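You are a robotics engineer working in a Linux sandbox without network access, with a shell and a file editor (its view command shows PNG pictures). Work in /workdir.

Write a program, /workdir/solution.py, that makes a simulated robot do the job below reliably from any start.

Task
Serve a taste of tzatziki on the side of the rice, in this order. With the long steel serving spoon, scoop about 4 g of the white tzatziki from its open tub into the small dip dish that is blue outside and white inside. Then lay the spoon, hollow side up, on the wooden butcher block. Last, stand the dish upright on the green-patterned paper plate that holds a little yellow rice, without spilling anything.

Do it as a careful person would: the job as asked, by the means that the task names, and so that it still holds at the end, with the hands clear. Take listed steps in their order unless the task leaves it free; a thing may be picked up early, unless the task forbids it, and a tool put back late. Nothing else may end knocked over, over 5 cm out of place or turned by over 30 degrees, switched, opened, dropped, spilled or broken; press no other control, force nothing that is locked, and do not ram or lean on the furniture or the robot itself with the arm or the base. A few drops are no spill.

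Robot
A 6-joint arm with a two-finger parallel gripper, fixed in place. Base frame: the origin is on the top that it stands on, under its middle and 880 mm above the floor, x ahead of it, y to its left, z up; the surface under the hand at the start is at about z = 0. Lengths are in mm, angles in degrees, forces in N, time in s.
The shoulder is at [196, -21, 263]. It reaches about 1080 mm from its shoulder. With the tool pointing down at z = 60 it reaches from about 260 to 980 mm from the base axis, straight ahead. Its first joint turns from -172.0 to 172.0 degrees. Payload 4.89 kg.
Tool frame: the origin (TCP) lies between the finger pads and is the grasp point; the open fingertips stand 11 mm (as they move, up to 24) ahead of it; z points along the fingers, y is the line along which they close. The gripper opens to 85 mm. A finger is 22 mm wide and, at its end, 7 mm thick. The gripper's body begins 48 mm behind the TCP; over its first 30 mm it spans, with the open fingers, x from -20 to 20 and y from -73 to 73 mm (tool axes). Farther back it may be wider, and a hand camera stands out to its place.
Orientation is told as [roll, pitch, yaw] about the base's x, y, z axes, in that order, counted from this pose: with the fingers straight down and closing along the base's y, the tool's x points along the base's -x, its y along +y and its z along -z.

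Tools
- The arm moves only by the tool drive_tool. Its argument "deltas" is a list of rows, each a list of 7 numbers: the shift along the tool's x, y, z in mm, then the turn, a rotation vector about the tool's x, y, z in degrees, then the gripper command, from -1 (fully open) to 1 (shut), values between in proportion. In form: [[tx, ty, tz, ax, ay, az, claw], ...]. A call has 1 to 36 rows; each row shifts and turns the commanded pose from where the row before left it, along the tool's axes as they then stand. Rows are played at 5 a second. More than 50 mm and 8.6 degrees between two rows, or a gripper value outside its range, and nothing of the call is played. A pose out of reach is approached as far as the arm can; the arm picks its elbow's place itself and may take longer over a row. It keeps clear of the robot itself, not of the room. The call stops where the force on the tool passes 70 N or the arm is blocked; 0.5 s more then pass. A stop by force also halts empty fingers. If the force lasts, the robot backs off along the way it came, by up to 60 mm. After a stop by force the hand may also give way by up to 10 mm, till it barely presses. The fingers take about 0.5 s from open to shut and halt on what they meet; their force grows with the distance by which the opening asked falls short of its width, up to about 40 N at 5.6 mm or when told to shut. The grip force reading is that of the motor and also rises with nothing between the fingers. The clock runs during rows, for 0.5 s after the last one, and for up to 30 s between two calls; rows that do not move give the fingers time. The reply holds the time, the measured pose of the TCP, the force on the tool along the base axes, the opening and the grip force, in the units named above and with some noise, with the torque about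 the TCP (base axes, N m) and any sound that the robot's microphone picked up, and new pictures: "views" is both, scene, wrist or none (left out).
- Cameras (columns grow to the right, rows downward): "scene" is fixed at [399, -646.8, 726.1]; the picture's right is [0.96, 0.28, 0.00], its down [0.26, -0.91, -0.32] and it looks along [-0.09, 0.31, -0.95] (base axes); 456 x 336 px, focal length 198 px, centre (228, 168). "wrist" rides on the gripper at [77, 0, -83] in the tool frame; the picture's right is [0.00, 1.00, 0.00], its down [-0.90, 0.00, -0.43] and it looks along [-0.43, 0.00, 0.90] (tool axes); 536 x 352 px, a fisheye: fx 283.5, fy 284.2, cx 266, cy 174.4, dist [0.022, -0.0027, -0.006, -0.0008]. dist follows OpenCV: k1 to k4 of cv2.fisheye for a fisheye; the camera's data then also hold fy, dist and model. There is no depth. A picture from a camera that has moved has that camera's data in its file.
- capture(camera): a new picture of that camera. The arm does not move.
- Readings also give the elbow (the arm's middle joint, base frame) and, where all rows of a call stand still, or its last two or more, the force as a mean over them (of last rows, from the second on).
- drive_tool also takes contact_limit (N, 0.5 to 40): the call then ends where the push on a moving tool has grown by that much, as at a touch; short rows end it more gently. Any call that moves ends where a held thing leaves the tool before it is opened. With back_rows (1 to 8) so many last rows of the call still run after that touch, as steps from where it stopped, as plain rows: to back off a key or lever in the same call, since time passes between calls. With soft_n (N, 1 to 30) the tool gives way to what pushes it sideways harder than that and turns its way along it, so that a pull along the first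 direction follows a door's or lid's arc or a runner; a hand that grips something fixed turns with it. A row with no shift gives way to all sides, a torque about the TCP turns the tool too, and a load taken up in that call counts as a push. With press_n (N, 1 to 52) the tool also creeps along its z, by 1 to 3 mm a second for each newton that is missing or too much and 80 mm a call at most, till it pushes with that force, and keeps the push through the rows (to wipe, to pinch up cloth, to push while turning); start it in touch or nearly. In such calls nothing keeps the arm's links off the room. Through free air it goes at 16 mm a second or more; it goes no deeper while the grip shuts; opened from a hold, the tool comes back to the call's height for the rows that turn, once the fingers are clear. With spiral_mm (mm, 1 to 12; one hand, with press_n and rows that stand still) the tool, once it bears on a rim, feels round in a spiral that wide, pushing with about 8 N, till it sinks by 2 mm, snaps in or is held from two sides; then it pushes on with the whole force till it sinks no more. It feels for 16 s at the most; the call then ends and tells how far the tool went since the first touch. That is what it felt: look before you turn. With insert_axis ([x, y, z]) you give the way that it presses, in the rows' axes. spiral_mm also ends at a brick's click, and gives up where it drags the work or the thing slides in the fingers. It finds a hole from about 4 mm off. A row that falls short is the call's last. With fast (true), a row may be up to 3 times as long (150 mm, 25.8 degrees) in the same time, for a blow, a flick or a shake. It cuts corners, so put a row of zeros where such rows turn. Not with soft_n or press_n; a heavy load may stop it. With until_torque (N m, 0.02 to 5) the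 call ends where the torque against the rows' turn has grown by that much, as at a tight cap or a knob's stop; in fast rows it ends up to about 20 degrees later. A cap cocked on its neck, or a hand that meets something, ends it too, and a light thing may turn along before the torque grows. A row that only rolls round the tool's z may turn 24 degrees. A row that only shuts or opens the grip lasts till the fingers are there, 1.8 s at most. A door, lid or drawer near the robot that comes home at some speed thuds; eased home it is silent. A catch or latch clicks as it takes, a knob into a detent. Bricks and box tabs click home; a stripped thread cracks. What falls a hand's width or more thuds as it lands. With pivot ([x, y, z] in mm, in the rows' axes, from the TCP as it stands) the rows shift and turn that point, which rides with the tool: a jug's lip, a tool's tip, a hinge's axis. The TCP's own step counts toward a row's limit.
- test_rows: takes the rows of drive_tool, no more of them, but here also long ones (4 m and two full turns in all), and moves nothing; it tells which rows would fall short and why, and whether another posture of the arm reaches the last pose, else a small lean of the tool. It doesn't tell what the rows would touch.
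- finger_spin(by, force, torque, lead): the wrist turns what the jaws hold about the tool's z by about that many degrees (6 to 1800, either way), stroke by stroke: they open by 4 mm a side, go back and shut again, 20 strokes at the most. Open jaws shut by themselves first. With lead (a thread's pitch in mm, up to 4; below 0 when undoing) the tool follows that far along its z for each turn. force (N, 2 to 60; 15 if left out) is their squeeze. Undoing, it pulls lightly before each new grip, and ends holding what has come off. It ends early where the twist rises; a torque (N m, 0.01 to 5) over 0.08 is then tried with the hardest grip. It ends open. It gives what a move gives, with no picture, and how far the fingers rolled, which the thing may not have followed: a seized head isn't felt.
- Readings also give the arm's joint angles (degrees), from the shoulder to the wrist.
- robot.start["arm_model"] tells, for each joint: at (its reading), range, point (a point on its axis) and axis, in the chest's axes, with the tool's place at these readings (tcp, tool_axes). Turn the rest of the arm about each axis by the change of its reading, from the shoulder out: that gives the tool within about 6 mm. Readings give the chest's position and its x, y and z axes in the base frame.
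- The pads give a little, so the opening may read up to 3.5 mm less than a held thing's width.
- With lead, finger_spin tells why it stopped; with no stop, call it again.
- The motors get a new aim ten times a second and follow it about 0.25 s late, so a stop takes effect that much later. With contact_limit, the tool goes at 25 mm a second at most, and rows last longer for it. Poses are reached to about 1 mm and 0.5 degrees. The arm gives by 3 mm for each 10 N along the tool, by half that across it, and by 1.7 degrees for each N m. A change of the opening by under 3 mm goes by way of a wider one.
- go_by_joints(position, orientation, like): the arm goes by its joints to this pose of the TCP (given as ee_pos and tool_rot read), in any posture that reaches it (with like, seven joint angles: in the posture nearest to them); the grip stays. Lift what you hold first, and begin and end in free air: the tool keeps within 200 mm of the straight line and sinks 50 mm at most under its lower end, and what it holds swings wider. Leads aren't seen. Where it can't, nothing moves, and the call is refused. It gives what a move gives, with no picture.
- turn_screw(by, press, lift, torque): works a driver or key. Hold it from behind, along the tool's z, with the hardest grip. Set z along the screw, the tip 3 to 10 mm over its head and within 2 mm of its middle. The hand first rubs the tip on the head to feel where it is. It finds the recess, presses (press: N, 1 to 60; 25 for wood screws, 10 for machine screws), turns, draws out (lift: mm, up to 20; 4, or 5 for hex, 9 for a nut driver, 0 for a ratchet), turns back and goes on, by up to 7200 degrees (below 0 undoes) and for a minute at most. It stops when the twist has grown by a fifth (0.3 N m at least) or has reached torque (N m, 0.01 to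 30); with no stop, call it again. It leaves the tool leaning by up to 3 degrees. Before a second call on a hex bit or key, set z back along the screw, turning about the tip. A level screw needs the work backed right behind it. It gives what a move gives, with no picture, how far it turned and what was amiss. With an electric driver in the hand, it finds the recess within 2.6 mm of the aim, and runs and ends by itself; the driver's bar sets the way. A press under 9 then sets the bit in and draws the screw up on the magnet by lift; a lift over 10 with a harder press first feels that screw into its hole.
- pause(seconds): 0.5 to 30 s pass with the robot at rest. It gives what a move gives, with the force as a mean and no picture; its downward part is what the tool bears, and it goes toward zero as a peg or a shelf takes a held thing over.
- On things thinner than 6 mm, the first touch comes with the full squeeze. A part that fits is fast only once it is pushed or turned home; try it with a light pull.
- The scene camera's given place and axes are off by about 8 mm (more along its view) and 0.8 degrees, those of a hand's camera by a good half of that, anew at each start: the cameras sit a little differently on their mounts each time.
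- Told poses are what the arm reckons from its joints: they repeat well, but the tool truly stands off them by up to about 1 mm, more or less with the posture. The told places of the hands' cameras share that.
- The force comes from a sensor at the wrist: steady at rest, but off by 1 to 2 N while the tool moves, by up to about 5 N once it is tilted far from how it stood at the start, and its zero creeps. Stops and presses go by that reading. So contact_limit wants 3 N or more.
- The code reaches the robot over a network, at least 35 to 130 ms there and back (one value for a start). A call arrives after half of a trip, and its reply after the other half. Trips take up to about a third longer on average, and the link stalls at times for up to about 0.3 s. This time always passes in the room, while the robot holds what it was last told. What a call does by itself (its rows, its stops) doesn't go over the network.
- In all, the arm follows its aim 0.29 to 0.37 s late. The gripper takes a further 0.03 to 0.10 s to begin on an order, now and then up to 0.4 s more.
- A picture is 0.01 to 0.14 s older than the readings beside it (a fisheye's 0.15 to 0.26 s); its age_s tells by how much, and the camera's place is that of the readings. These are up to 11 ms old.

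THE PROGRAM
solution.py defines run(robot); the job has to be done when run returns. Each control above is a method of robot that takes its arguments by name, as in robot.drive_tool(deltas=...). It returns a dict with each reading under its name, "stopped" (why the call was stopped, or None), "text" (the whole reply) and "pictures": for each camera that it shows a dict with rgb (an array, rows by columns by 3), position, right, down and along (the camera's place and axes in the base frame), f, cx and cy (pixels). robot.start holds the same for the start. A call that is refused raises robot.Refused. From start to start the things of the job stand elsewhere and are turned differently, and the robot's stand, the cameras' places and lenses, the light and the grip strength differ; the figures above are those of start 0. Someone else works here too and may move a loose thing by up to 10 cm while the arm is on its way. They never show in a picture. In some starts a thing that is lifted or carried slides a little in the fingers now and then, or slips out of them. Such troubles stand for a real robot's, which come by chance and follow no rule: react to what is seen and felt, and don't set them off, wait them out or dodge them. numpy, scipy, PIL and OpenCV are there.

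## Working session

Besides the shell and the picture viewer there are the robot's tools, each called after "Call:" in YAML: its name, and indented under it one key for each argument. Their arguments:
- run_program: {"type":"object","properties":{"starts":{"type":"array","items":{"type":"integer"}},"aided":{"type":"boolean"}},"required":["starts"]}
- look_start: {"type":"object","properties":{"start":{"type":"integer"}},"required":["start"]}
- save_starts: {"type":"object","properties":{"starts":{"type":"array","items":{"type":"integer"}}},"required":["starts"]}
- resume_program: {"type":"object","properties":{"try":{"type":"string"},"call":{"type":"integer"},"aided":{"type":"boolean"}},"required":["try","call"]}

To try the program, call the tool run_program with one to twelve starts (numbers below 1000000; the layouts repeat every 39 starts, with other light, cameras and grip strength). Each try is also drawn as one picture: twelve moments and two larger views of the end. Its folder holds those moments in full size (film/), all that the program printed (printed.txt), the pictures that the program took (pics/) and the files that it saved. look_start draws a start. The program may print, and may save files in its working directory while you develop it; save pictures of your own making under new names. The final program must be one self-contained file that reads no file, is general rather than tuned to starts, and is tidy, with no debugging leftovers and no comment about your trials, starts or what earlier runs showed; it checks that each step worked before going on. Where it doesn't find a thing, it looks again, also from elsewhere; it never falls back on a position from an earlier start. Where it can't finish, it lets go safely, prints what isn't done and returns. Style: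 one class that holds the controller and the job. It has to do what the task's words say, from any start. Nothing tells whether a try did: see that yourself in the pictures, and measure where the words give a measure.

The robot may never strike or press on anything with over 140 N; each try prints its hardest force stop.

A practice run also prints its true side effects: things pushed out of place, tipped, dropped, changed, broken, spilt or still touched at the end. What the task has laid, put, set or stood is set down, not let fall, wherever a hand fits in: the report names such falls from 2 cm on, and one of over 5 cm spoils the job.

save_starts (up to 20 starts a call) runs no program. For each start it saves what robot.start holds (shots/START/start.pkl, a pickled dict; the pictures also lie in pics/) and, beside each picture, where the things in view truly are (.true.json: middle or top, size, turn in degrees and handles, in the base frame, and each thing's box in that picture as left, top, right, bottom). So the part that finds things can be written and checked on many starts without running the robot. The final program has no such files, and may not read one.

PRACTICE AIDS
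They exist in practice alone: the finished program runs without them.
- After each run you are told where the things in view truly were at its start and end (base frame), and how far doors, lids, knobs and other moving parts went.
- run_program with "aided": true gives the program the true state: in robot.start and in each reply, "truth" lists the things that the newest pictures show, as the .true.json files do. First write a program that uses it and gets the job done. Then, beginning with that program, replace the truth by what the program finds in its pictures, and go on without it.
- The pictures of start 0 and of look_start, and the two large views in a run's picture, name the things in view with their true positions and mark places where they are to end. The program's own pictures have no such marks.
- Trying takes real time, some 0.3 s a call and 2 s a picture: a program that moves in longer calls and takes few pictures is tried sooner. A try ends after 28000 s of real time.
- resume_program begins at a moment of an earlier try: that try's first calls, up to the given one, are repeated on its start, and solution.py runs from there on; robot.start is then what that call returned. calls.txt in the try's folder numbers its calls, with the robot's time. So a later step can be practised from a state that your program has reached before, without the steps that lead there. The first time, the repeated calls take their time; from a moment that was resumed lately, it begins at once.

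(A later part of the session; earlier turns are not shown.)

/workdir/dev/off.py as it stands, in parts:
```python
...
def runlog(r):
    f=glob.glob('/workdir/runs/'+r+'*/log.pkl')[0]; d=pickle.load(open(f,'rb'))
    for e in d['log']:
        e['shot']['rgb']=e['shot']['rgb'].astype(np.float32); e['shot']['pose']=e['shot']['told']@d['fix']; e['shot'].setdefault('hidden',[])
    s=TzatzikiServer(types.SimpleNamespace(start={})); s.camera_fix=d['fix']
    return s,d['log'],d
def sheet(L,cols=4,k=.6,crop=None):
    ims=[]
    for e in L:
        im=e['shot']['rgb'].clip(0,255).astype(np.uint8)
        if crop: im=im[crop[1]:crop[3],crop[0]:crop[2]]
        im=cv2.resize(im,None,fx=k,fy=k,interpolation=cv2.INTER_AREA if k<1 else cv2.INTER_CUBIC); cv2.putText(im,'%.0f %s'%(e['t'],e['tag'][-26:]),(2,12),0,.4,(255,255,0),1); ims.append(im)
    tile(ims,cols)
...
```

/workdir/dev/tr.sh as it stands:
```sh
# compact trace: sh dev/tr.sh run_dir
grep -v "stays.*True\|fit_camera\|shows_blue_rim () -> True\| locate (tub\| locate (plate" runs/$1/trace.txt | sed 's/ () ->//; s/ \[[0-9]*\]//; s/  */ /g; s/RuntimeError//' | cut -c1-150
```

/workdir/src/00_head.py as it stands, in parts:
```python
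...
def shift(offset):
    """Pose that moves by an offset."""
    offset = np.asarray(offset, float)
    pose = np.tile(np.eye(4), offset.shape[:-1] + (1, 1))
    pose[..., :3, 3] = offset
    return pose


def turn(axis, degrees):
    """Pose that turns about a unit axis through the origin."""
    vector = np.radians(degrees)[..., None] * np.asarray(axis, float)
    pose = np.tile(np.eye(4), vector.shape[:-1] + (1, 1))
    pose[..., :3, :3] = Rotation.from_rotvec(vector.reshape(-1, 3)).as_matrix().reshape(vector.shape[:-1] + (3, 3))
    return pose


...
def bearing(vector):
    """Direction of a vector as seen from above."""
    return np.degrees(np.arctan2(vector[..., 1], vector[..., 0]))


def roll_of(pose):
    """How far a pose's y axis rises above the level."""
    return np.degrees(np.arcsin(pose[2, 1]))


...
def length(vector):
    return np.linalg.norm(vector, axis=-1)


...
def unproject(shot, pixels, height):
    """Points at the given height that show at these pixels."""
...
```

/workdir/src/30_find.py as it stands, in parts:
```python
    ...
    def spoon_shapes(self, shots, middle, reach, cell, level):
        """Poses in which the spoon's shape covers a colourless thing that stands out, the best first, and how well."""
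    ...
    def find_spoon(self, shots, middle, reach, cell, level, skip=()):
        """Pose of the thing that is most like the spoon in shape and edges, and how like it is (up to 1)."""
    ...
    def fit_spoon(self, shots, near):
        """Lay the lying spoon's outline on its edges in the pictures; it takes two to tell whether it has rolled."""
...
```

Call:
run_program:
  starts: [115,136,140,190,74,45,51,47]

```text
start 115: the program ran to its end; ended at 710 s after 301 calls; force stops 0; side effects: none; picture: runs/036_start115/film.png
truly, at the start (base frame, mm): serving spoon middle [913.0, -656.0, 11.0], turned -155.0 degrees; tzatziki tub middle [1088.0, -110.0, 34.0], turned 177.0 degrees; dip dish middle [1105.0, 47.0, 15.0], turned -96.0 degrees; butcher block middle [549.0, -128.0, 30.0], turned 0.0 degrees; paper plate middle [580.0, -5.0, 73.0], turned 0.0 degrees; pita wedge middle [415.0, -63.0, 89.0]; pita wedge middle [448.0, -98.0, 91.0]; pita wedge middle [500.0, -140.0, 91.0]; kefta kebab middle [407.0, -165.0, 106.0], turned -20.0 degrees; kefta kebab middle [316.0, -173.0, 93.0], turned -110.0 degrees; kefta kebab middle [345.0, -200.0, 93.0], turned -110.0 degrees; kefta kebab middle [400.0, -201.0, 105.0], turned -20.0 degrees; serving platter middle [387.0, -184.0, 73.0], turned 0.0 degrees; paper bowl middle [786.0, 79.0, 81.0], turned 0.0 degrees
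truly, at the end (base frame, mm): serving spoon middle [679.0, -243.0, 71.0], turned 44.0 degrees; tzatziki tub middle [1088.0, -110.0, 34.0], turned 178.0 degrees; dip dish middle [1105.0, 47.0, 15.0], turned -96.0 degrees; butcher block middle [549.0, -128.0, 30.0], turned 0.0 degrees; paper plate middle [580.0, -5.0, 73.0], turned 0.0 degrees; pita wedge middle [500.0, -140.0, 91.0]; kefta kebab middle [400.0, -201.0, 105.0], turned -20.0 degrees; kefta kebab middle [407.0, -165.0, 106.0], turned -20.0 degrees; pita wedge middle [448.0, -98.0, 91.0]; kefta kebab middle [384.0, -231.0, 105.0], turned -19.0 degrees; serving platter middle [387.0, -184.0, 73.0], turned 0.0 degrees; pita wedge middle [415.0, -63.0, 89.0]; kefta kebab middle [316.0, -173.0, 93.0], turned -110.0 degrees; tzatziki tub lid middle [985.0, -350.0, 5.0], turned 0.0 degrees; paper bowl middle [786.0, 79.0, 81.0], turned 0.0 degrees
Trouble: there is no way to the next pose.
Trouble: there is no way to the next pose.
Trouble: there is no way to the next pose.
Trouble: there is no way to the next pose.
Trouble: there is no way to the next pose.
Trouble: there is no way to the next pose.
Trouble: the spoon slipped out of the fingers.
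Trouble: the spoon slipped out of the fingers.
Trouble: the spoon slipped out of the fingers.
Traceback (most recent call last):
  File "solution.py", line 1319, in run
    else: s.serve()
          ~~~~~~~^^
  File "solution.py", line 1260, in serve
    if self.attempt(steps[done][1]):
       ~~~~~~~~~~~~^^^^^^^^^^^^^^^^
  File "solution.py", line 1248, in attempt
    step()
    ~~~~^^
  File "solution.py", line 1193, in lay_spoon
    self.locate_spoon()
    ~~~~~~~~~~~~~~~~~^^
  File "solution.py", line 1293, in g
    if self.reading['t']>CAP: raise SystemError('dev time cap')
                              ^^^^^^^^^^^^^^^^^^^^^^^^^^^^^^^^^
SystemError: dev time cap

start 136: the program ran to its end; ended at 278 s after 152 calls; force stops 0; side effects: none; picture: runs/036_start136/film.png
truly, at the start (base frame, mm): serving spoon middle [493.0, -954.0, 11.0], turned -169.0 degrees; tzatziki tub middle [750.0, -580.0, 34.0], turned -45.0 degrees; dip dish middle [859.0, -439.0, 15.0], turned -49.0 degrees; butcher block middle [510.0, -266.0, 30.0], turned -45.0 degrees; paper plate middle [619.0, -201.0, 73.0], turned -45.0 degrees
truly, at the end (base frame, mm): serving spoon middle [532.0, -419.0, 71.0], turned -180.0 degrees; tzatziki tub middle [750.0, -580.0, 34.0], turned -45.0 degrees; dip dish middle [601.0, -166.0, 78.0], turned -19.0 degrees; butcher block middle [510.0, -266.0, 30.0], turned -45.0 degrees; paper plate middle [619.0, -201.0, 72.0], turned -45.0 degrees; pita wedge middle [466.0, -240.0, 91.0]; pita wedge middle [460.0, -174.0, 91.0]; pita wedge middle [461.0, -126.0, 89.0]; kefta kebab middle [384.0, -192.0, 106.0], turned -65.0 degrees; kefta kebab middle [353.0, -213.0, 105.0], turned -65.0 degrees; serving platter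 middle [356.0, -191.0, 73.0], turned -45.0 degrees; kefta kebab middle [315.0, -173.0, 93.0], turned -155.0 degrees; kefta kebab middle [321.0, -223.0, 105.0], turned -64.0 degrees; kefta kebab middle [313.0, -134.0, 93.0], turned -155.0 degrees; paper bowl middle [824.0, -288.0, 81.0], turned -45.0 degrees

start 140: the program ran to its end; ended at 274 s after 153 calls; force stops 0; side effects: none; picture: runs/036_start140/film.png
truly, at the start (base frame, mm): serving spoon middle [372.0, -730.0, 11.0], turned 176.0 degrees; tzatziki tub middle [820.0, -655.0, 34.0], turned -9.0 degrees; dip dish middle [928.0, -371.0, 15.0], turned -163.0 degrees; butcher block middle [510.0, -266.0, 30.0], turned -45.0 degrees; paper plate middle [619.0, -201.0, 73.0], turned -45.0 degrees; pita wedge middle [461.0, -126.0, 89.0]; pita wedge middle [460.0, -174.0, 91.0]; pita wedge middle [466.0, -240.0, 91.0]; kefta kebab middle [384.0, -192.0, 106.0], turned -65.0 degrees; kefta kebab middle [313.0, -134.0, 93.0], turned -155.0 degrees; paper bowl middle [824.0, -288.0, 81.0], turned -45.0 degrees; kefta kebab middle [353.0, -213.0, 105.0], turned -65.0 degrees; serving platter middle [356.0, -192.0, 73.0], turned -45.0 degrees; kefta kebab middle [315.0, -173.0, 93.0], turned -155.0 degrees; kefta kebab middle [321.0, -223.0, 105.0], turned -64.0 degrees
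truly, at the end (base frame, mm): serving spoon middle [532.0, -421.0, 71.0], turned 180.0 degrees; tzatziki tub middle [820.0, -655.0, 34.0], turned -9.0 degrees; dip dish middle [601.0, -166.0, 78.0], turned -76.0 degrees; butcher block middle [510.0, -266.0, 30.0], turned -45.0 degrees; paper plate middle [619.0, -201.0, 72.0], turned -45.0 degrees; pita wedge middle [466.0, -240.0, 91.0]; pita wedge middle [460.0, -174.0, 91.0]; pita wedge middle [461.0, -126.0, 89.0]; paper bowl middle [820.0, -290.0, 81.0], turned -51.0 degrees; kefta kebab middle [384.0, -193.0, 106.0], turned -65.0 degrees; kefta kebab middle [353.0, -214.0, 105.0], turned -65.0 degrees; serving platter middle [356.0, -192.0, 73.0], turned -45.0 degrees; kefta kebab middle [315.0, -173.0, 93.0], turned -155.0 degrees; kefta kebab middle [321.0, -223.0, 105.0], turned -64.0 degrees; kefta kebab middle [313.0, -134.0, 93.0], turned -155.0 degrees; pepper shaker middle [923.0, -513.0, 44.0], turned -15.0 degrees

start 190: the program ran to its end; ended at 542 s after 256 calls; force stops 0; side effects: none; picture: runs/036_start190/film.png
truly, at the start (base frame, mm): serving spoon middle [977.0, 532.0, 11.0], turned -179.0 degrees; tzatziki tub middle [611.0, 775.0, 34.0], turned 118.0 degrees; dip dish middle [481.0, 834.0, 15.0], turned 45.0 degrees; butcher block middle [266.0, 510.0, 30.0], turned 45.0 degrees; paper plate middle [202.0, 619.0, 73.0], turned 45.0 degrees; kefta kebab middle [213.0, 353.0, 105.0], turned 25.0 degrees; kefta kebab middle [193.0, 384.0, 106.0], turned 25.0 degrees; kefta kebab middle [223.0, 321.0, 105.0], turned 26.0 degrees; pita wedge middle [241.0, 466.0, 91.0]; serving platter middle [192.0, 356.0, 73.0], turned 45.0 degrees; kefta kebab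 middle [173.0, 315.0, 93.0], turned -65.0 degrees; pita wedge middle [174.0, 460.0, 91.0]; kefta kebab middle [134.0, 313.0, 93.0], turned -65.0 degrees; pita wedge middle [126.0, 461.0, 89.0]
truly, at the end (base frame, mm): serving spoon middle [615.0, 408.0, 11.0], turned -136.0 degrees; tzatziki tub middle [613.0, 769.0, 34.0], turned 119.0 degrees; dip dish middle [481.0, 834.0, 15.0], turned 45.0 degrees; butcher block middle [266.0, 510.0, 30.0], turned 45.0 degrees; paper plate middle [202.0, 619.0, 73.0], turned 45.0 degrees; paper bowl middle [288.0, 824.0, 81.0], turned 45.0 degrees; pita wedge middle [241.0, 466.0, 91.0]; pita wedge middle [174.0, 460.0, 91.0]; pita wedge middle [126.0, 461.0, 89.0]; kefta kebab middle [193.0, 384.0, 106.0], turned 25.0 degrees; salt shaker middle [460.0, 990.0, 44.0], turned 45.0 degrees; pepper shaker middle [513.0, 923.0, 44.0], turned 75.0 degrees; kefta kebab middle [213.0, 353.0, 105.0], turned 25.0 degrees; serving platter middle [192.0, 356.0, 73.0], turned 45.0 degrees
Trouble: the dish is not where it was seen.
Trouble: something is in the way of the spoon.
Trouble: something is in the way of the spoon.
Trouble: something is in the way of the spoon.
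Trouble: something is in the way of the spoon.
Trouble: the spoon slipped out of the fingers.
Trouble: the spoon is not to be found.
Not done: laying the spoon on the block; standing the dish on the plate.

start 74: the program ran to its end; ended at 708 s after 344 calls; force stops 0; side effects: serving spoon was dropped, not set down; serving spoon was let fall 10 cm into its place; picture: runs/036_start74/film.png
truly, at the start (base frame, mm): serving spoon middle [467.0, 258.0, 11.0], turned 5.0 degrees; tzatziki tub middle [321.0, -154.0, 34.0], turned 129.0 degrees; dip dish middle [176.0, -310.0, 15.0], turned 103.0 degrees; butcher block middle [751.0, -172.0, 30.0], turned 180.0 degrees; paper plate middle [720.0, -295.0, 73.0], turned 180.0 degrees; paper bowl middle [514.0, -379.0, 81.0], turned -180.0 degrees; pepper shaker middle [285.0, -290.0, 44.0], turned -150.0 degrees; salt shaker middle [275.0, -375.0, 44.0], turned 180.0 degrees
truly, at the end (base frame, mm): serving spoon middle [508.0, 201.0, 11.0], turned -32.0 degrees; tzatziki tub middle [321.0, -154.0, 34.0], turned 129.0 degrees; dip dish middle [176.0, -310.0, 15.0], turned 103.0 degrees; butcher block middle [751.0, -173.0, 30.0], turned 180.0 degrees; paper plate middle [720.0, -295.0, 73.0], turned 180.0 degrees; paper bowl middle [514.0, -379.0, 81.0], turned -180.0 degrees; pita wedge middle [800.0, -160.0, 91.0]; pita wedge middle [852.0, -202.0, 91.0]; pita wedge middle [885.0, -237.0, 89.0]; kefta kebab middle [893.0, -135.0, 106.0], turned 160.0 degrees; kefta kebab middle [900.0, -99.0, 105.0], turned 160.0 degrees; serving platter middle [913.0, -116.0, 73.0], turned -180.0 degrees; kefta kebab middle [955.0, -100.0, 93.0], turned 70.0 degrees; kefta kebab middle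 [916.0, -69.0, 105.0], turned 161.0 degrees; kefta kebab middle [984.0, -127.0, 93.0], turned 70.0 degrees
Trouble: the spoon is not where it was seen.
Trouble: the spoon slipped out of the fingers.
Trouble: the spoon slipped out of the fingers.
Trouble: the spoon is not where it was seen.
Trouble: the arm fell short of a pose.
~~~~~~~~~~~~~~^^
  File "solution.py", line 1296, in g
    r=f(self,*a,**k)
  File "solution.py", line 989, in locate_spoon
    shots.append(self.look_at(pose[:3, 3] + 12 * Z, 300, shots,
                 ~~~~~~~~~~~~^^^^^^^^^^^^^^^^^^^^^^^^^^^^^^^^^^
                              lambda yaws: 15 * heading(yaws - along)[:, 0] ** 2))
                              ^^^^^^^^^^^^^^^^^^^^^^^^^^^^^^^^^^^^^^^^^^^^^^^^^^^
  File "solution.py", line 408, in look_at
    return self.shoot()
           ~~~~~~~~~~^^
  File "solution.py", line 1293, in g
    if self.reading['t']>CAP: raise SystemError('dev time cap')
                              ^^^^^^^^^^^^^^^^^^^^^^^^^^^^^^^^^
SystemError: dev time cap

start 45: the program ran to its end; ended at 256 s after 152 calls; force stops 0; side effects: none; picture: runs/036_start45/film.png
truly, at the start (base frame, mm): serving spoon middle [1041.0, -244.0, 11.0], turned -41.0 degrees; tzatziki tub middle [968.0, 102.0, 34.0], turned -69.0 degrees; dip dish middle [920.0, 282.0, 15.0], turned 18.0 degrees; butcher block middle [549.0, 172.0, 30.0], turned 0.0 degrees; paper plate middle [580.0, 295.0, 73.0], turned 0.0 degrees; pita wedge middle [415.0, 237.0, 89.0]; pita wedge middle [448.0, 202.0, 91.0]; kefta kebab middle [316.0, 127.0, 93.0], turned -110.0 degrees; kefta kebab middle [407.0, 135.0, 106.0], turned -20.0 degrees; kefta kebab middle [345.0, 100.0, 93.0], turned -110.0 degrees; pita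 wedge middle [500.0, 160.0, 91.0]; kefta kebab middle [400.0, 99.0, 105.0], turned -20.0 degrees; serving platter middle [387.0, 116.0, 73.0], turned 0.0 degrees; kefta kebab middle [384.0, 69.0, 105.0], turned -19.0 degrees
truly, at the end (base frame, mm): serving spoon middle [648.0, 58.0, 71.0], turned 45.0 degrees; tzatziki tub middle [968.0, 102.0, 34.0], turned -69.0 degrees; dip dish middle [551.0, 317.0, 78.0], turned 123.0 degrees; butcher block middle [549.0, 172.0, 30.0], turned 0.0 degrees; paper plate middle [581.0, 296.0, 72.0], turned 0.0 degrees; pita wedge middle [500.0, 160.0, 91.0]; pita wedge middle [448.0, 202.0, 91.0]; paper bowl middle [786.0, 379.0, 81.0], turned 0.0 degrees; pita wedge middle [415.0, 237.0, 89.0]; kefta kebab middle [407.0, 135.0, 106.0], turned -20.0 degrees; kefta kebab middle [400.0, 98.0, 105.0], turned -20.0 degrees; serving platter middle [387.0, 117.0, 73.0], turned 0.0 degrees; kefta kebab middle [345.0, 100.0, 93.0], turned -110.0 degrees; kefta kebab middle [385.0, 69.0, 105.0], turned -19.0 degrees; kefta kebab middle [316.0, 127.0, 93.0], turned -110.0 degrees; pepper shaker middle [1015.0, 290.0, 44.0], turned 30.0 degrees

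start 51: the program ran to its end; ended at 264 s after 152 calls; force stops 0; side effects: none; picture: runs/036_start51/film.png
truly, at the start (base frame, mm): serving spoon middle [298.0, 235.0, 11.0], turned -18.0 degrees; tzatziki tub middle [396.0, -150.0, 34.0], turned 146.0 degrees; dip dish middle [186.0, -284.0, 15.0], turned -67.0 degrees; butcher block middle [801.0, -223.0, 30.0], turned 180.0 degrees; paper plate middle [770.0, -345.0, 73.0], turned 180.0 degrees; paper bowl middle [563.0, -429.0, 81.0], turned 180.0 degrees; pita wedge middle [850.0, -210.0, 91.0]; pita wedge middle [902.0, -253.0, 91.0]; pepper shaker middle [335.0, -340.0, 44.0], turned -150.0 degrees; pita wedge middle [935.0, -287.0, 89.0]; kefta kebab middle [943.0, -186.0, 106.0], turned 160.0 degrees; kefta kebab middle [950.0, -149.0, 105.0], turned 160.0 degrees; salt shaker middle [325.0, -425.0, 44.0], turned 180.0 degrees; serving platter middle [962.0, -167.0, 73.0], turned 180.0 degrees; kefta kebab middle [966.0, -120.0, 105.0], turned 161.0 degrees; tzatziki tub lid middle [365.0, 0.0, 5.0], turned 180.0 degrees
truly, at the end (base frame, mm): serving spoon middle [681.0, -118.0, 71.0], turned -135.0 degrees; tzatziki tub middle [396.0, -150.0, 34.0], turned 146.0 degrees; dip dish middle [807.0, -360.0, 78.0], turned 68.0 degrees; butcher block middle [801.0, -223.0, 30.0], turned 180.0 degrees; paper plate middle [770.0, -346.0, 72.0], turned -180.0 degrees; pita wedge middle [850.0, -210.0, 91.0]; pita wedge middle [902.0, -252.0, 91.0]; pita wedge middle [935.0, -287.0, 89.0]; kefta kebab middle [942.0, -185.0, 106.0], turned 160.0 degrees; kefta kebab middle [950.0, -149.0, 105.0], turned 159.0 degrees; serving platter middle [963.0, -167.0, 73.0],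 turned 180.0 degrees; kefta kebab middle [965.0, -119.0, 105.0], turned 161.0 degrees; kefta kebab middle [1034.0, -177.0, 93.0], turned 70.0 degrees; paper bowl middle [563.0, -429.0, 81.0], turned 180.0 degrees

start 47: the program ran to its end; ended at 267 s after 152 calls; force stops 0; side effects: none; picture: runs/036_start47/film.png
truly, at the start (base frame, mm): serving spoon middle [897.0, -474.0, 11.0], turned -73.0 degrees; tzatziki tub middle [1095.0, -23.0, 34.0], turned -112.0 degrees; dip dish middle [918.0, -19.0, 15.0], turned 77.0 degrees; butcher block middle [549.0, -28.0, 30.0], turned 0.0 degrees; paper plate middle [580.0, 95.0, 73.0], turned 0.0 degrees; pita wedge middle [500.0, -40.0, 91.0]; pita wedge middle [448.0, 2.0, 91.0]; kefta kebab middle [407.0, -65.0, 106.0], turned -20.0 degrees; kefta kebab middle [400.0, -101.0, 105.0], turned -20.0 degrees; kefta kebab middle [384.0, -131.0, 105.0], turned -19.0 degrees; pita wedge middle [415.0, 37.0, 89.0]; serving platter middle [387.0, -84.0, 73.0], turned 0.0 degrees; kefta kebab middle [345.0, -100.0, 93.0], turned -110.0 degrees; kefta kebab middle [316.0, -73.0, 93.0], turned -110.0 degrees; paper bowl middle [786.0, 179.0, 81.0], turned 0.0 degrees
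truly, at the end (base frame, mm): serving spoon middle [681.0, -118.0, 71.0], turned -120.0 degrees; tzatziki tub middle [1095.0, -23.0, 34.0], turned -112.0 degrees; dip dish middle [545.0, 104.0, 78.0], turned 92.0 degrees; butcher block middle [549.0, -27.0, 30.0], turned 0.0 degrees; paper plate middle [580.0, 96.0, 72.0], turned 0.0 degrees; pita wedge middle [499.0, -40.0, 91.0]; pita wedge middle [448.0, 2.0, 91.0]; pita wedge middle [415.0, 37.0, 89.0]; kefta kebab middle [407.0, -65.0, 106.0], turned -20.0 degrees; kefta kebab middle [400.0, -102.0, 105.0], turned -20.0 degrees; serving platter middle [387.0, -84.0, 73.0], turned 0.0 degrees; paper bowl middle [786.0, 179.0, 81.0], turned 0.0 degrees; kefta kebab middle [345.0, -100.0, 93.0], turned -110.0 degrees; kefta kebab middle [385.0, -131.0, 105.0], turned -19.0 degrees; kefta kebab middle [316.0, -73.0, 93.0], turned -110.0 degrees
```

```bash
cd /workdir; for s in 115 190 74; do echo == $s; sh dev/tr.sh 036_start$s | uniq | head -130 | cut -c1-110; done
```

```text
== 115
54.7 locate (dish) -> (,) ([1104.2, 46.7, 0.0],0.74) w 85.2 
86.2 locate_spoon !! ('there is no way to the next pose')
86.2 take_spoon !! ('there is no way to the next pose')
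114.3 locate_spoon !! ('there is no way to the next pose')
114.3 take_spoon !! ('there is no way to the next pose')
138.9 locate_spoon !! ('there is no way to the next pose')
138.9 take_spoon !! ('there is no way to the next pose')
163.8 locate_spoon !! ('there is no way to the next pose')
163.8 take_spoon !! ('there is no way to the next pose')
187.3 locate_spoon !! ('there is no way to the next pose')
187.3 take_spoon !! ('there is no way to the next pose')
218.1 locate_spoon !! ('there is no way to the next pose')
218.1 take_spoon !! ('there is no way to the next pose')
262.5 go_by_joints w 84.9 
271.0 go_by_joints w 84.9 
279.6 look_again (0) -> (,,,) w 84.9 
302.1 locate_spoon (<910 -657 0|-155>,0.48,-2.57) w 84.9 
302.1 plan_fetch (<85 -38 29|-7>,12.00,<830 -570 0|-105>) w 84.9 
328.4 take !! ('the spoon slipped out of the fingers')
328.4 move_spoon !! ('the spoon slipped out of the fingers')
328.4 take_spoon !! ('the spoon slipped out of the fingers')
341.1 locate_spoon (<911 -660 3|-159>,0.48,-19.08) w 85.2 
341.1 plan_fetch (<121 -32 29|26>,12.00,<830 -570 0|-105>) w 85.2 
364.5 take (spoon,12.00) -> w 2.8 
367.1 move_spoon !! ('the spoon slipped out of the fingers')
367.1 take_spoon !! ('the spoon slipped out of the fingers')
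385.8 locate_spoon (<891 -626 2|-144>,0.53,-15.20) w 85.2 
385.8 plan_fetch (<85 -38 29|-7>,12.00,<830 -570 0|-105>) w 85.2 
416.1 take (spoon,12.00) -> w 3.1 
427.6 set_down w 14.9 
427.6 move_spoon w 14.9 
439.6 locate_spoon (<836 -573 0|-108>,0.51,-2.77) w 14.9 
439.6 plan_fetch (<101 -38 29|-173>,12.00,<830 -570 0|-105>) w 14.9 
463.6 take (spoon,12.00) -> w 2.8 
473.7 set_down w 14.9 
473.7 move_spoon w 14.9 
481.6 locate_spoon (<846 -578 2|-113>,0.44,13.17) w 14.9 
481.6 plan_fetch (<-1 0 33|180>,28.00,<830 -570 0|0>) w 14.9 
506.9 take (spoon,28.00) -> w 10.5 
521.1 set_down w 31.3 
521.1 move_spoon w 31.3 
528.8 locate_spoon (<830 -570 1|1>,0.54,5.67) w 30.7 
559.9 take (spoon,30) -> w 11.5 
561.3 take_spoon w 11.5 
563.8 scoop !! ('the spoon slipped out of the fingers')
581.7 locate_spoon (<822 -537 2|2>,0.53,13.40) w 85.2 
581.7 plan_fetch (<-7 0 33|180>,28.00,<830 -540 0|15>) w 85.2 
609.3 take (spoon,28.00) -> w 10.5 
620.4 set_down w 30.4 
620.4 move_spoon w 30.4 
627.6 locate_spoon (<831 -540 1|16>,0.53,4.62) w 30.4 
656.9 take (spoon,30) -> w 11.5 
658.4 take_spoon w 11.5 
664.5 refit_grasp ([1.5, 0.3, -0.7, 5.6, -0.3, -1.4],0.65) w 11.5 
666.6 refit_grasp ([-0.1, -0.0, -0.1, 0.3, 0.1, -0.8],0.65) w 11.5 
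673.7 refit_grasp ([0.2, 0.1, 0.0, 0.9, -0.0, -0.2],0.55) w 11.5 
673.7 weigh_load 4.00 (22.50,0.80) w 11.5 
673.7 scoop (4.00) -> w 11.5 
677.6 refit_grasp ([0.1, 0.1, -0.0, 0.2, -0.0, 0.2],0.63) w 11.5 
679.8 refit_grasp ([-0.1, -0.0, -0.1, 0.3, -0.2, -0.7],0.56) w 11.5 
679.8 weigh_load 3.76 (22.00,0.81) w 11.5 
692.1 refit_grasp ([-0.6, 0.2, -0.5, 0.1, 0.4, -1.4],0.63) w 11.5 
692.1 weigh_load 11.72 (33.50,0.67) w 11.5 
692.1 pour (40.00,35.00) w 11.5 
708.2 set_down w 31.3 
== 190
62.8 locate (dish) -> (,) ([480.4, 835.2, 0.0],0.81) w 85.2 
101.7 locate_spoon (<974 532 0|-179>,0.56,-1.40) w 85.2 
101.7 plan_fetch (<101 38 29|-7>,12.00,<620 330 0|-150>) w 85.2 
125.1 take (spoon,12.00) -> w 3.2 
139.3 set_down w 14.8 
139.3 move_spoon w 14.8 
147.3 locate_spoon (<616 338 0|-144>,0.52,-2.23) w 14.8 
168.5 take (spoon,30) -> w 11.2 
170.1 take_spoon w 11.2 
177.8 refit_grasp ([0.2, 0.1, -0.5, 4.9, 0.3, 0.6],0.63) w 11.2 
179.8 refit_grasp ([1.1, -0.0, 0.6, 5.7, 0.1, 1.4],0.68) w 11.2 
188.1 refit_grasp ([-1.1, -0.1, -0.1, 3.5, -0.1, -0.4],0.52) w 10.9 
188.1 weigh_load 4.50 (23.50,0.82) w 10.9 
188.1 scoop (4.00) -> w 10.9 
200.1 refit_grasp ([-9.8, 0.4, -1.5, 8.1, -0.8, 0.7],0.65) w 10.0 
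200.1 stays (dish) -> False (0.51,12.00) w 10.0 
209.2 locate (dish) -> (,) ([480.3, 834.2, 0.0],0.80) w 10.0 
209.2 pour !! ('the dish is not where it was seen')
213.9 refit_grasp ([-0.5, -0.0, 0.0, -2.5, 0.4, -1.8],0.69) w 10.0 
216.2 refit_grasp ([-4.2, 0.1, -1.3, 0.9, -0.0, -3.9],0.61) w 9.5 
216.2 weigh_load 4.00 (22.50,0.76) w 9.5 
228.8 refit_grasp ([-0.9, 0.4, -0.5, 5.1, 1.3, -0.6],0.62) w 8.8 
228.8 weigh_load 0.00 (34.00,0.61) w 8.8 
228.8 pour (100.00,20.00) w 8.8 
238.9 set_down !! ('something is in the way of the spoon')
251.6 set_down !! ('something is in the way of the spoon')
251.6 put_back !! ('something is in the way of the spoon')
261.0 set_down !! ('something is in the way of the spoon')
271.4 set_down !! ('something is in the way of the spoon')
271.4 put_back !! ('something is in the way of the spoon')
304.2 look_again (0) -> (,,,) w 85.2 
379.6 look_again (1) -> (,,,) w 85.2 
442.8 look_again (2) -> (,,,) w 85.2 
513.6 look_again (3) -> (,,,) w 85.2 
541.5 locate_spoon !! LookupError('the spoon is not to be found')
== 74
50.3 locate (dish) -> (,) ([176.8, -309.8, 0.0],0.81) w 85.2 
86.8 locate_spoon (<469 259 0|5>,0.53,-0.03) w 85.2 
102.7 stays (spoon) -> False (0.21,1.28) w 29.9 
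105.5 take !! ('the spoon is not where it was seen')
105.5 take_spoon !! ('the spoon is not where it was seen')
118.1 locate_spoon (<406 276 0|5>,0.54,-2.79) w 84.8 
118.1 plan_fetch (<-9 0 30|180>,28.00,<560 240 0|-15>) w 84.8 
139.6 take !! ('the spoon slipped out of the fingers')
139.6 move_spoon !! ('the spoon slipped out of the fingers')
139.6 take_spoon !! ('the spoon slipped out of the fingers')
151.8 locate_spoon (<403 276 1|4>,0.48,10.82) w 85.2 
151.8 plan_fetch (<-3 0 33|180>,28.00,<560 240 0|-15>) w 85.2 
173.7 take (spoon,28.00) -> w 10.9 
185.8 set_down w 31.3 
185.8 move_spoon w 31.3 
193.2 locate_spoon (<561 241 0|-15>,0.47,-2.94) w 31.3 
221.8 take (spoon,30) -> w 11.6 
223.4 take_spoon w 11.6 
226.2 scoop !! ('the spoon slipped out of the fingers')
257.4 look_again (0) -> (,,,) w 85.2 
329.1 look_again (1) -> (,,,) w 85.2 
382.0 locate_spoon (<289 -743 1|29>,0.44,-7.10) w 85.2 
402.4 stays (spoon) -> False (0.16,8.11) w 30.4 
403.8 take !! ('the spoon is not where it was seen')
403.8 take_spoon !! ('the spoon is not where it was seen')
439.0 look_again (0) -> (,,,) w 85.2 
495.7 look_again (1) -> (,,,) w 85.2 
556.4 look_again (2) -> (,,,) w 85.2 
574.4 locate_spoon (<117 36 6|-90>,0.48,-33.77) w 85.2 
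574.4 plan_fetch (<-59 0 38|-0>,28.00,<230 120 0|-135>) w 85.2 
593.3 go_by_joints w 85.2 
596.5 take !! ('the arm fell short of a pose')
596.5 move_spoon !! ('the arm fell short of a pose')
596.5 take_spoon !! ('the arm fell short of a pose')
634.5 look_again (0) -> (,,,) w 85.2 
698.2 look_again (1) -> (,,,) w 85.2 
707.8 locate_spoon !! SystemError('dev time cap')
707.8 take_spoon !! SystemError('dev time cap')
```

```bash
cd /workdir; for s in 136 140 45 51 47; do echo == $s; sh dev/tr.sh 036_start$s | uniq | grep -v refit | cut -c1-100; done
```

```text
== 136
53.5 locate (dish) -> (,) ([858.4, -440.2, 0.0],0.83) w 85.3 
89.1 locate_spoon (<491 -955 0|-170>,0.51,-0.37) w 85.3 
89.1 plan_fetch (<85 -38 29|-7>,12.00,<470 -810 0|-135>) w 85.3 
114.5 take (spoon,12.00) -> w 3.2 
126.7 set_down w 14.8 
126.7 move_spoon w 14.8 
135.7 locate_spoon (<472 -814 0|-138>,0.51,-1.56) w 14.8 
156.8 take (spoon,30) -> w 11.2 
158.4 take_spoon w 11.2 
174.2 weigh_load 4.24 (23.00,0.82) w 11.2 
174.2 scoop (4.00) -> w 11.2 
186.0 weigh_load 4.24 (23.00,0.80) w 11.2 
198.5 weigh_load 0.00 (30.00,0.59) w 11.2 
198.5 pour (50.00,20.00) w 11.2 
217.0 set_down w 31.3 
226.7 locate_spoon (<528 -421 60|180>,0.64,1.92) w 85.3 
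241.3 locate (dish) -> (,) ([858.9, -440.1, 0.0],0.80) w 85.3 
241.3 shows_dollop True (28.00,0.79) w 85.3 
260.2 take (dish,20) -> w 5.0 
277.9 set_down w 16.9 
== 140
54.0 locate (dish) -> (,) ([929.2, -372.1, 0.0],0.79) w 85.2 
89.0 locate_spoon (<370 -730 1|175>,0.51,-4.61) w 85.2 
89.0 plan_fetch (<-7 0 30|-0>,28.00,<290 -570 0|120>) w 85.2 
110.2 take (spoon,28.00) -> w 10.4 
122.8 set_down w 30.0 
122.8 move_spoon w 30.0 
129.4 locate_spoon (<288 -570 0|119>,0.56,1.58) w 30.0 
150.2 take (spoon,30) -> w 12.8 
151.8 take_spoon w 12.8 
168.1 weigh_load 4.50 (23.50,0.76) w 12.8 
168.1 scoop (4.00) -> w 12.8 
175.4 weigh_load 5.61 (25.50,0.79) w 12.8 
188.5 weigh_load 0.00 (33.50,0.62) w 12.8 
188.5 pour (40.00,20.00) w 12.8 
210.1 set_down w 32.8 
219.5 locate_spoon (<530 -423 60|180>,0.63,1.98) w 84.8 
235.0 locate (dish) -> (,) ([929.7, -372.4, 0.0],0.67) w 84.8 
235.0 shows_dollop True (32.00,0.79) w 84.8 
257.1 take (dish,20) -> w 5.2 
274.3 set_down w 16.8 
== 45
51.2 locate (dish) -> (,) ([921.2, 280.9, 0.0],0.85) w 85.1 
83.8 locate_spoon (<1045 -247 0|-41>,0.43,-1.02) w 85.1 
83.8 plan_fetch (<-27 0 29|180>,28.00,<920 -210 0|0>) w 85.1 
105.4 take (spoon,28.00) -> w 12.2 
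117.0 set_down w 32.6 
117.0 move_spoon w 32.6 
123.9 locate_spoon (<920 -210 0|1>,0.47,3.01) w 32.6 
147.8 take (spoon,30) -> w 11.2 
149.2 take_spoon w 11.2 
163.1 weigh_load 4.50 (23.50,0.80) w 11.2 
163.1 scoop (4.00) -> w 11.2 
169.3 weigh_load 4.76 (24.00,0.81) w 11.2 
181.6 weigh_load 0.00 (33.00,0.62) w 11.2 
181.6 pour (70.00,20.00) w 11.2 
197.9 set_down w 30.7 
207.7 locate_spoon (<651 58 60|45>,0.61,-2.90) w 85.1 
221.4 locate (dish) -> (,) ([921.0, 281.7, 0.0],0.82) w 85.1 
221.4 shows_dollop True (29.00,0.78) w 85.1 
239.3 take (dish,20) -> w 4.8 
255.4 set_down w 16.6 
== 51
48.7 locate (dish) -> (,) ([185.2, -284.5, 0.0],0.82) w 85.1 
85.9 locate_spoon (<300 233 0|-18>,0.57,-0.99) w 85.1 
85.9 plan_fetch (<4 0 28|180>,28.00,<350 150 0|-45>) w 85.1 
107.5 take (spoon,28.00) -> w 10.8 
119.0 set_down w 31.3 
119.0 move_spoon w 31.3 
126.0 locate_spoon (<349 150 0|-45>,0.57,-0.82) w 31.3 
146.8 take (spoon,30) -> w 11.5 
148.3 take_spoon w 11.5 
162.8 weigh_load 3.76 (22.00,0.74) w 11.5 
162.8 scoop (4.00) -> w 11.5 
169.4 weigh_load 3.76 (22.00,0.66) w 11.5 
182.4 weigh_load 0.00 (35.50,0.50) w 11.5 
182.4 pour (200.00,20.00) w 11.5 
200.0 set_down w 31.3 
210.2 locate_spoon (<677 -120 60|-135>,0.60,0.10) w 85.1 
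227.9 locate (dish) -> (,) ([185.0, -284.4, 0.0],0.80) w 85.1 
227.9 shows_dollop True (28.50,0.76) w 85.1 
246.5 take (dish,20) -> w 5.3 
263.5 set_down w 16.8 
== 47
48.2 locate (dish) -> (,) ([917.0, -18.9, 0.0],0.82) w 85.1 
85.3 locate_spoon (<896 -475 0|-73>,0.51,-1.51) w 85.1 
85.3 plan_fetch (<13 0 29|180>,28.00,<830 -420 0|15>) w 85.1 
106.2 take (spoon,28.00) -> w 8.7 
119.6 set_down w 28.9 
119.6 move_spoon w 28.9 
127.0 locate_spoon (<831 -419 0|15>,0.58,4.13) w 28.9 
152.3 take (spoon,30) -> w 11.6 
153.8 take_spoon w 11.6 
168.7 weigh_load 4.24 (23.00,0.75) w 11.6 
168.7 scoop (4.00) -> w 11.6 
175.7 weigh_load 4.50 (23.50,0.76) w 11.6 
188.4 weigh_load 0.00 (32.00,0.62) w 11.6 
188.4 pour (60.00,0.00) w 11.6 
208.0 set_down w 31.2 
218.5 locate_spoon (<679 -120 60|-120>,0.61,1.15) w 85.1 
232.2 locate (dish) -> (,) ([917.6, -18.6, 0.0],0.77) w 85.1 
232.2 shows_dollop True (30.00,0.77) w 85.1 
251.0 take (dish,20) -> w 5.1 
266.6 set_down w 16.7 
```

```bash
cd /workdir; python - <<'E'
exec(open('dev/off.py').read())
s,L,d=runlog('036_start74')
K=[e for e in L if 215<e['t']<245][:6]
s,L,d=runlog('036_start190')
K+=[e for e in L if 199<e['t']<292][:14]
sheet(K,cols=5,k=.7)
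E
ls runs/036_start190/film runs/036_start74/film
```

```text
runs/036_start190/film:
00_0s.png
01_29s.png
02_48s.png
03_90s.png
04_122s.png
05_157s.png
06_186s.png
07_234s.png
08_291s.png
09_372s.png
10_440s.png
11_542s.png

runs/036_start74/film:
00_0s.png
01_28s.png
02_50s.png
03_92s.png
04_124s.png
05_161s.png
06_216s.png
07_269s.png
08_341s.png
09_439s.png
10_567s.png
11_708s.png
```

View /workdir/w/m.png

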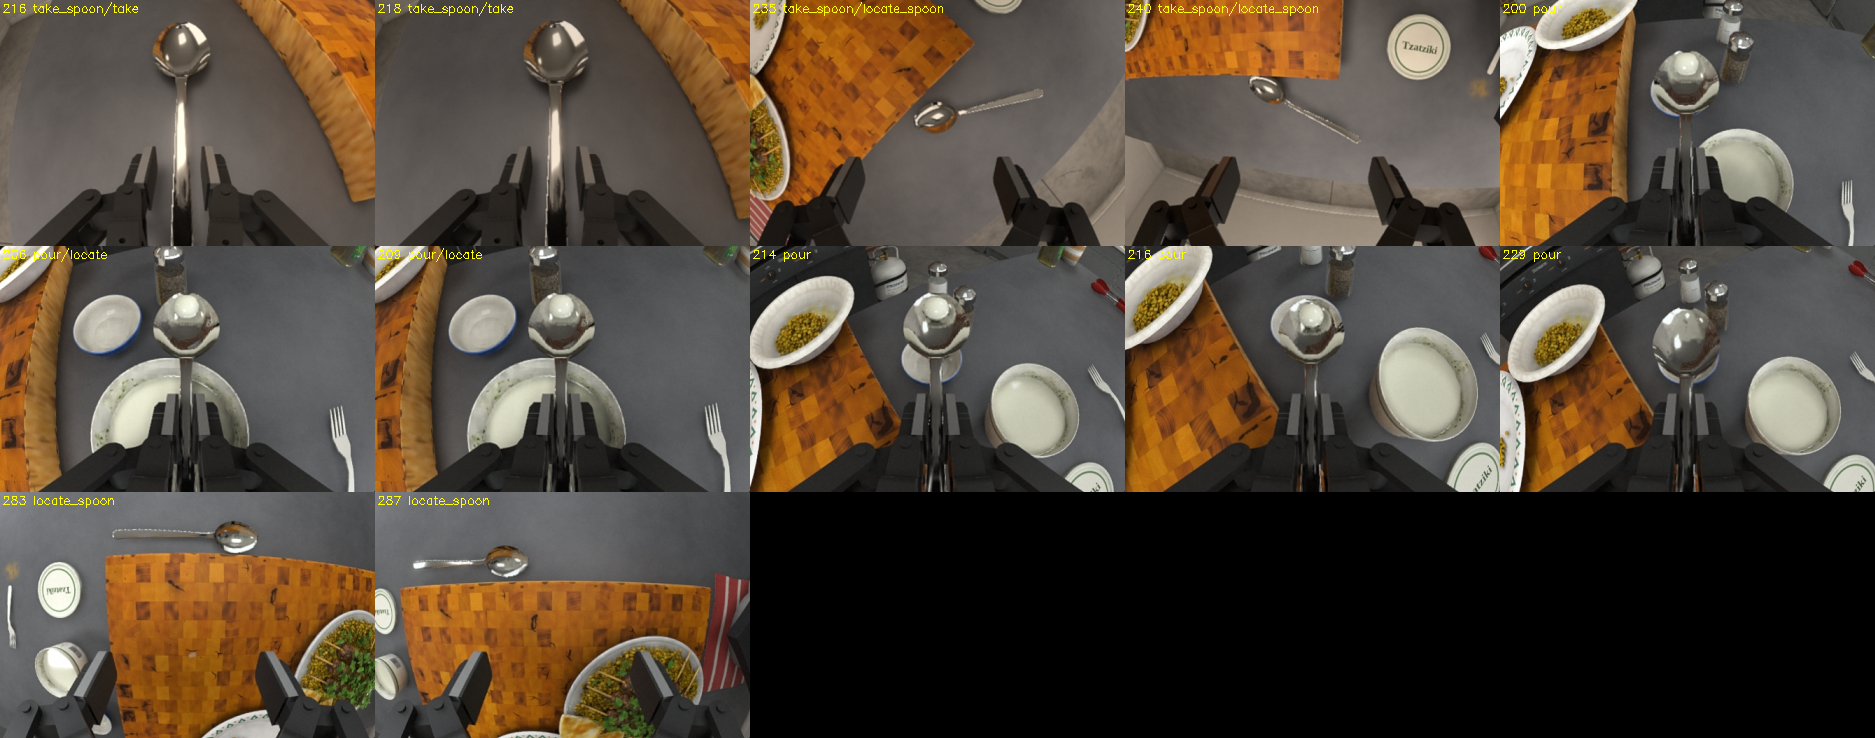

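```bash
cd /workdir; python - <<'E'
exec(open('dev/off.py').read())
for r,t0,true in (('036_start74',230,(508,201,-32)),('036_start190',275,(615,408,-136)),('036_start115',55,(913,-656,-155))):
    s,L,d=runlog(r)
    K=[e for e in L if e['t']>t0 and e['tag'].endswith('locate_spoon')]
    print(r,K[0]['spoon'][:3,3] if K[0]['spoon'] is not None else None)
    for i in range(0,min(len(K)-1,14),1):
        sh=[K[i]['shot'],K[i+1]['shot']]
        aim=unproject(K[i]['shot'],[266,130],0)
        if length(aim[:2]-true[:2])>200: print(K[i]['t'],'elsewhere',aim); continue
        P,C=s.spoon_shapes(sh,np.array([*true[:2],0.]),130,3.,0.)
        p,ed=s.fit_spoon(sh,shift([*true[:2],0])@turn(Z,float(true[2])))
        print(K[i]['t'],aim,'cover',[(P[k,:2,3].round().tolist(),round(bearing(P[k,:3,0])),round(C[k],2)) for k in range(2)],'edges',round(ed,2),p[:3,3],round(roll_of(p)),round(s.find_spoon(sh,np.array([*true[:2],0.]),130,3.,0.)[1],2))
E
```

```text
036_start74 [549.88 104.96  60.  ]
234.7 [552.97 118.68   0.  ] cover [([508.0, 201.0], -33, np.float64(0.27)), ([409.0, 261.0], -33, np.float64(0.17))] edges 0.44 [511.1  200.97   0.29] 3 0.37
239.8 [502.84 158.43   0.  ] cover [([505.0, 198.0], 159, np.float64(0.18)), ([349.0, 123.0], -90, np.float64(0.15))] edges 0.44 [508.44 199.65   0.04] 0 0.24
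269.3 elsewhere [311.57 -33.1    0.  ]
275.3 elsewhere [ 270.6  -277.77    0.  ]
282.7 elsewhere [ 137.99 -222.43    0.  ]
289.2 elsewhere [  -9.47 -161.42   -0.  ]
305.8 elsewhere [361.74 -28.79   0.  ]
310.5 elsewhere [ 209.25 -188.84    0.  ]
341.3 elsewhere [ 627.75 -322.63    0.  ]
346.5 elsewhere [ 594.59 -316.06    0.  ]
352.2 elsewhere [ 614.6  -351.06    0.  ]
357.6 elsewhere [ 592.52 -531.18    0.  ]
375.1 elsewhere [ 530.74 -387.62    0.  ]
382.0 elsewhere [ 450.24 -443.84    0.  ]
036_start190 [556.   461.75  60.  ]
282.7 [547.58 468.38   0.  ] cover [([612.0, 408.0], -138, np.float64(0.29)), ([723.0, 558.0], 69, np.float64(0.25))] edges 0.55 [615.35 405.87   1.88] 14 0.45
286.9 [446.93 305.39   0.  ] cover [([612.0, 408.0], -138, np.float64(0.34)), ([720.0, 555.0], 66, np.float64(0.26))] edges 0.55 [615.07 405.98   1.89] 14 0.47
319.0 [619.67 401.09   0.  ] cover [([615.0, 402.0], -135, np.float64(0.24)), ([660.0, 678.0], -51, np.float64(0.15))] edges 0.47 [614.88 406.27   1.76] 13 0.38
322.9 [628.51 395.83   0.  ] cover [([612.0, 399.0], -135, np.float64(0.24)), ([660.0, 678.0], -51, np.float64(0.15))] edges 0.47 [614.76 406.33   1.6 ] 12 0.38
328.3 [622.75 400.     0.  ] cover [([612.0, 399.0], -135, np.float64(0.24)), ([660.0, 678.0], -51, np.float64(0.15))] edges 0.48 [614.73 406.26   1.59] 12 0.38
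334.0 [627.66 393.64   0.  ] cover [([798.0, 678.0], -141, np.float64(0.18)), ([663.0, 678.0], -42, np.float64(0.16))] edges 0.42 [614.75 406.57   1.61] 12 0.27
350.5 elsewhere [809.35 667.05   0.  ]
354.5 elsewhere [681.99 714.4    0.  ]
360.0 elsewhere [571.82 827.9    0.  ]
393.3 [618.6  307.53   0.  ] cover [([609.0, 402.0], -135, np.float64(0.3)), ([726.0, 555.0], 63, np.float64(0.19))] edges 0.54 [614.53 406.44   1.63] 12 0.44
399.6 [570.31 327.98   0.  ] cover [([612.0, 408.0], -135, np.float64(0.42)), ([723.0, 555.0], 60, np.float64(0.26))] edges 0.59 [614.48 406.35   1.8 ] 13 0.53
416.7 elsewhere [-253.48 1115.94    0.  ]
421.7 elsewhere [-378.83 1040.7     0.  ]
459.6 elsewhere [450.77 925.55   0.  ]
036_start115 None
86.2 elsewhere [-176.09 -414.15    0.  ]
114.3 elsewhere [-178.75 -413.62    0.  ]
138.9 elsewhere [-178.22 -412.63    0.  ]
163.8 elsewhere [-178.84 -412.44    0.  ]
187.3 elsewhere [-178.43 -412.8     0.  ]
218.1 elsewhere [-179.38 -412.4     0.  ]
253.9 elsewhere [-179.11 -412.06    0.  ]
262.5 elsewhere [-192.04 -304.06    0.  ]
296.0 [ 843.94 -729.75    0.  ] cover [([907.0, -659.0], -153, np.float64(0.44)), ([826.0, -770.0], 90, np.float64(0.25))] edges 0.5 [ 910.05 -656.65    0.31] -3 0.48
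302.1 [ 919.16 -676.99    0.  ] cover [([910.0, -665.0], -156, np.float64(0.34)), ([826.0, -770.0], 87, np.float64(0.23))] edges 0.42 [ 910.41 -653.85    0.95] -8 0.38
336.6 [ 910.2  -649.62    0.  ] cover [([910.0, -665.0], -156, np.float64(0.48)), ([775.0, -761.0], 51, np.float64(0.23))] edges 0.49 [ 910.48 -660.06    2.77] -19 0.48
341.1 [ 916.   -655.29    0.  ] cover [([886.0, -635.0], -141, np.float64(0.47)), ([700.0, -782.0], 108, np.float64(0.28))] edges 0.33 [ 913.62 -662.43    0.62] -5 0.37
380.9 [ 836.93 -581.24    0.  ] cover [([889.0, -632.0], -141, np.float64(0.57)), ([904.0, -710.0], 165, np.float64(0.28))] edges 0.24 [ 913.77 -653.12    0.79] 7 0.53
385.8 [ 894.41 -625.17    0.  ] cover [([886.0, -632.0], -141, np.float64(0.29)), ([832.0, -590.0], -108, np.float64(0.28))] edges 0.18 [ 909.16 -649.63    0.05] 0 0.3
```

```bash
cd /workdir; awk '$2>226 && $2<284' runs/036_start190/calls.txt | tr '\n' ';'; echo; awk '$2>198 && $2<218' runs/036_start136/calls.txt | tr '\n' ';'; python - <<'E'
exec(open('dev/off.py').read())
s,L,d=runlog('036_start190')
for e in L:
    if 170<e['t']<284:
        sl=e['seat']@np.linalg.inv(e['grasp'])
        print(e['t'],e['tag'],'tool',e['tool'][:3,3],'grasp',e['grasp'][:3,3],'lean',round(np.degrees(np.arctan2(e['grasp'][0,2],-e['grasp'][2,2]))),'seat',e['seat'][:3,3],round(np.degrees(np.arctan2(e['seat'][0,2],-e['seat'][2,2]))),e['shot']['width'])
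K=[e for e in L if 170<e['t']<230]
sheet(K,cols=5,k=1.1,crop=(116,0,416,352))
E
```

```text
118 228.8 s drive_tool;119 228.9 s capture;120 230.9 s test_rows;121 234.3 s drive_tool;122 236.8 s drive_tool;123 238.9 s drive_tool;124 240.7 s drive_tool;125 241.1 s test_rows;126 246.8 s drive_tool;127 249.4 s drive_tool;128 251.6 s drive_tool;129 251.8 s test_rows;130 256.4 s drive_tool;131 258.9 s drive_tool;132 261.0 s drive_tool;133 262.7 s drive_tool;134 263.1 s test_rows;135 266.6 s drive_tool;136 269.2 s drive_tool;137 271.4 s drive_tool;138 271.7 s test_rows;139 274.4 s drive_tool;140 275.9 s drive_tool;141 277.7 s drive_tool;142 279.4 s drive_tool;143 279.6 s test_rows;144 282.7 s drive_tool;145 282.8 s capture;
106 198.5 s drive_tool;107 198.6 s capture;108 200.3 s test_rows;109 205.9 s drive_tool;110 208.5 s drive_tool;111 211.5 s drive_tool;112 213.5 s drive_tool;113 215.2 s drive_tool;114 217.0 s drive_tool;177.8 scoop tool [503.1 784.9 138.5] grasp [-20.84  -1.06  27.33] lean 44 seat [-20.84  -1.06  27.33] 44 11.2
179.8 scoop tool [525.9 782.7 176.3] grasp [-21.86  -0.95  26.98] lean 48 seat [-20.84  -1.06  27.33] 44 11.2
188.1 scoop tool [499.9 784.8 138.1] grasp [-23.74  -0.74  25.16] lean 54 seat [-20.84  -1.06  27.33] 44 10.9
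200.1 pour tool [576.2 732.5 149. ] grasp [-23.13  -0.73  24.61] lean 58 seat [-20.84  -1.06  27.33] 44 10.0
205.5 pour/locate tool [623.8 776.   93.5] grasp [-14.61  -1.1   25.74] lean 66 seat [-20.84  -1.06  27.33] 44 10.0
209.2 pour/locate tool [623.3 773.5  93.9] grasp [-14.61  -1.1   25.74] lean 66 seat [-20.84  -1.06  27.33] 44 10.0
213.9 pour tool [510.7 705.6 148.4] grasp [-14.61  -1.1   25.74] lean 66 seat [-20.84  -1.06  27.33] 44 10.0
216.2 pour tool [511.  707.4 112.3] grasp [-13.82  -1.16  26.22] lean 63 seat [-20.84  -1.06  27.33] 44 9.5
228.8 pour tool [511.7 710.3 149.9] grasp [-9.75 -1.77 27.31] lean 64 seat [-20.84  -1.06  27.33] 44 8.8
282.7 locate_spoon tool [519.1 498.4 271.6] grasp [-9.36 -1.93 26.74] lean 69 seat [-20.84  -1.06  27.33] 44 85.2
```

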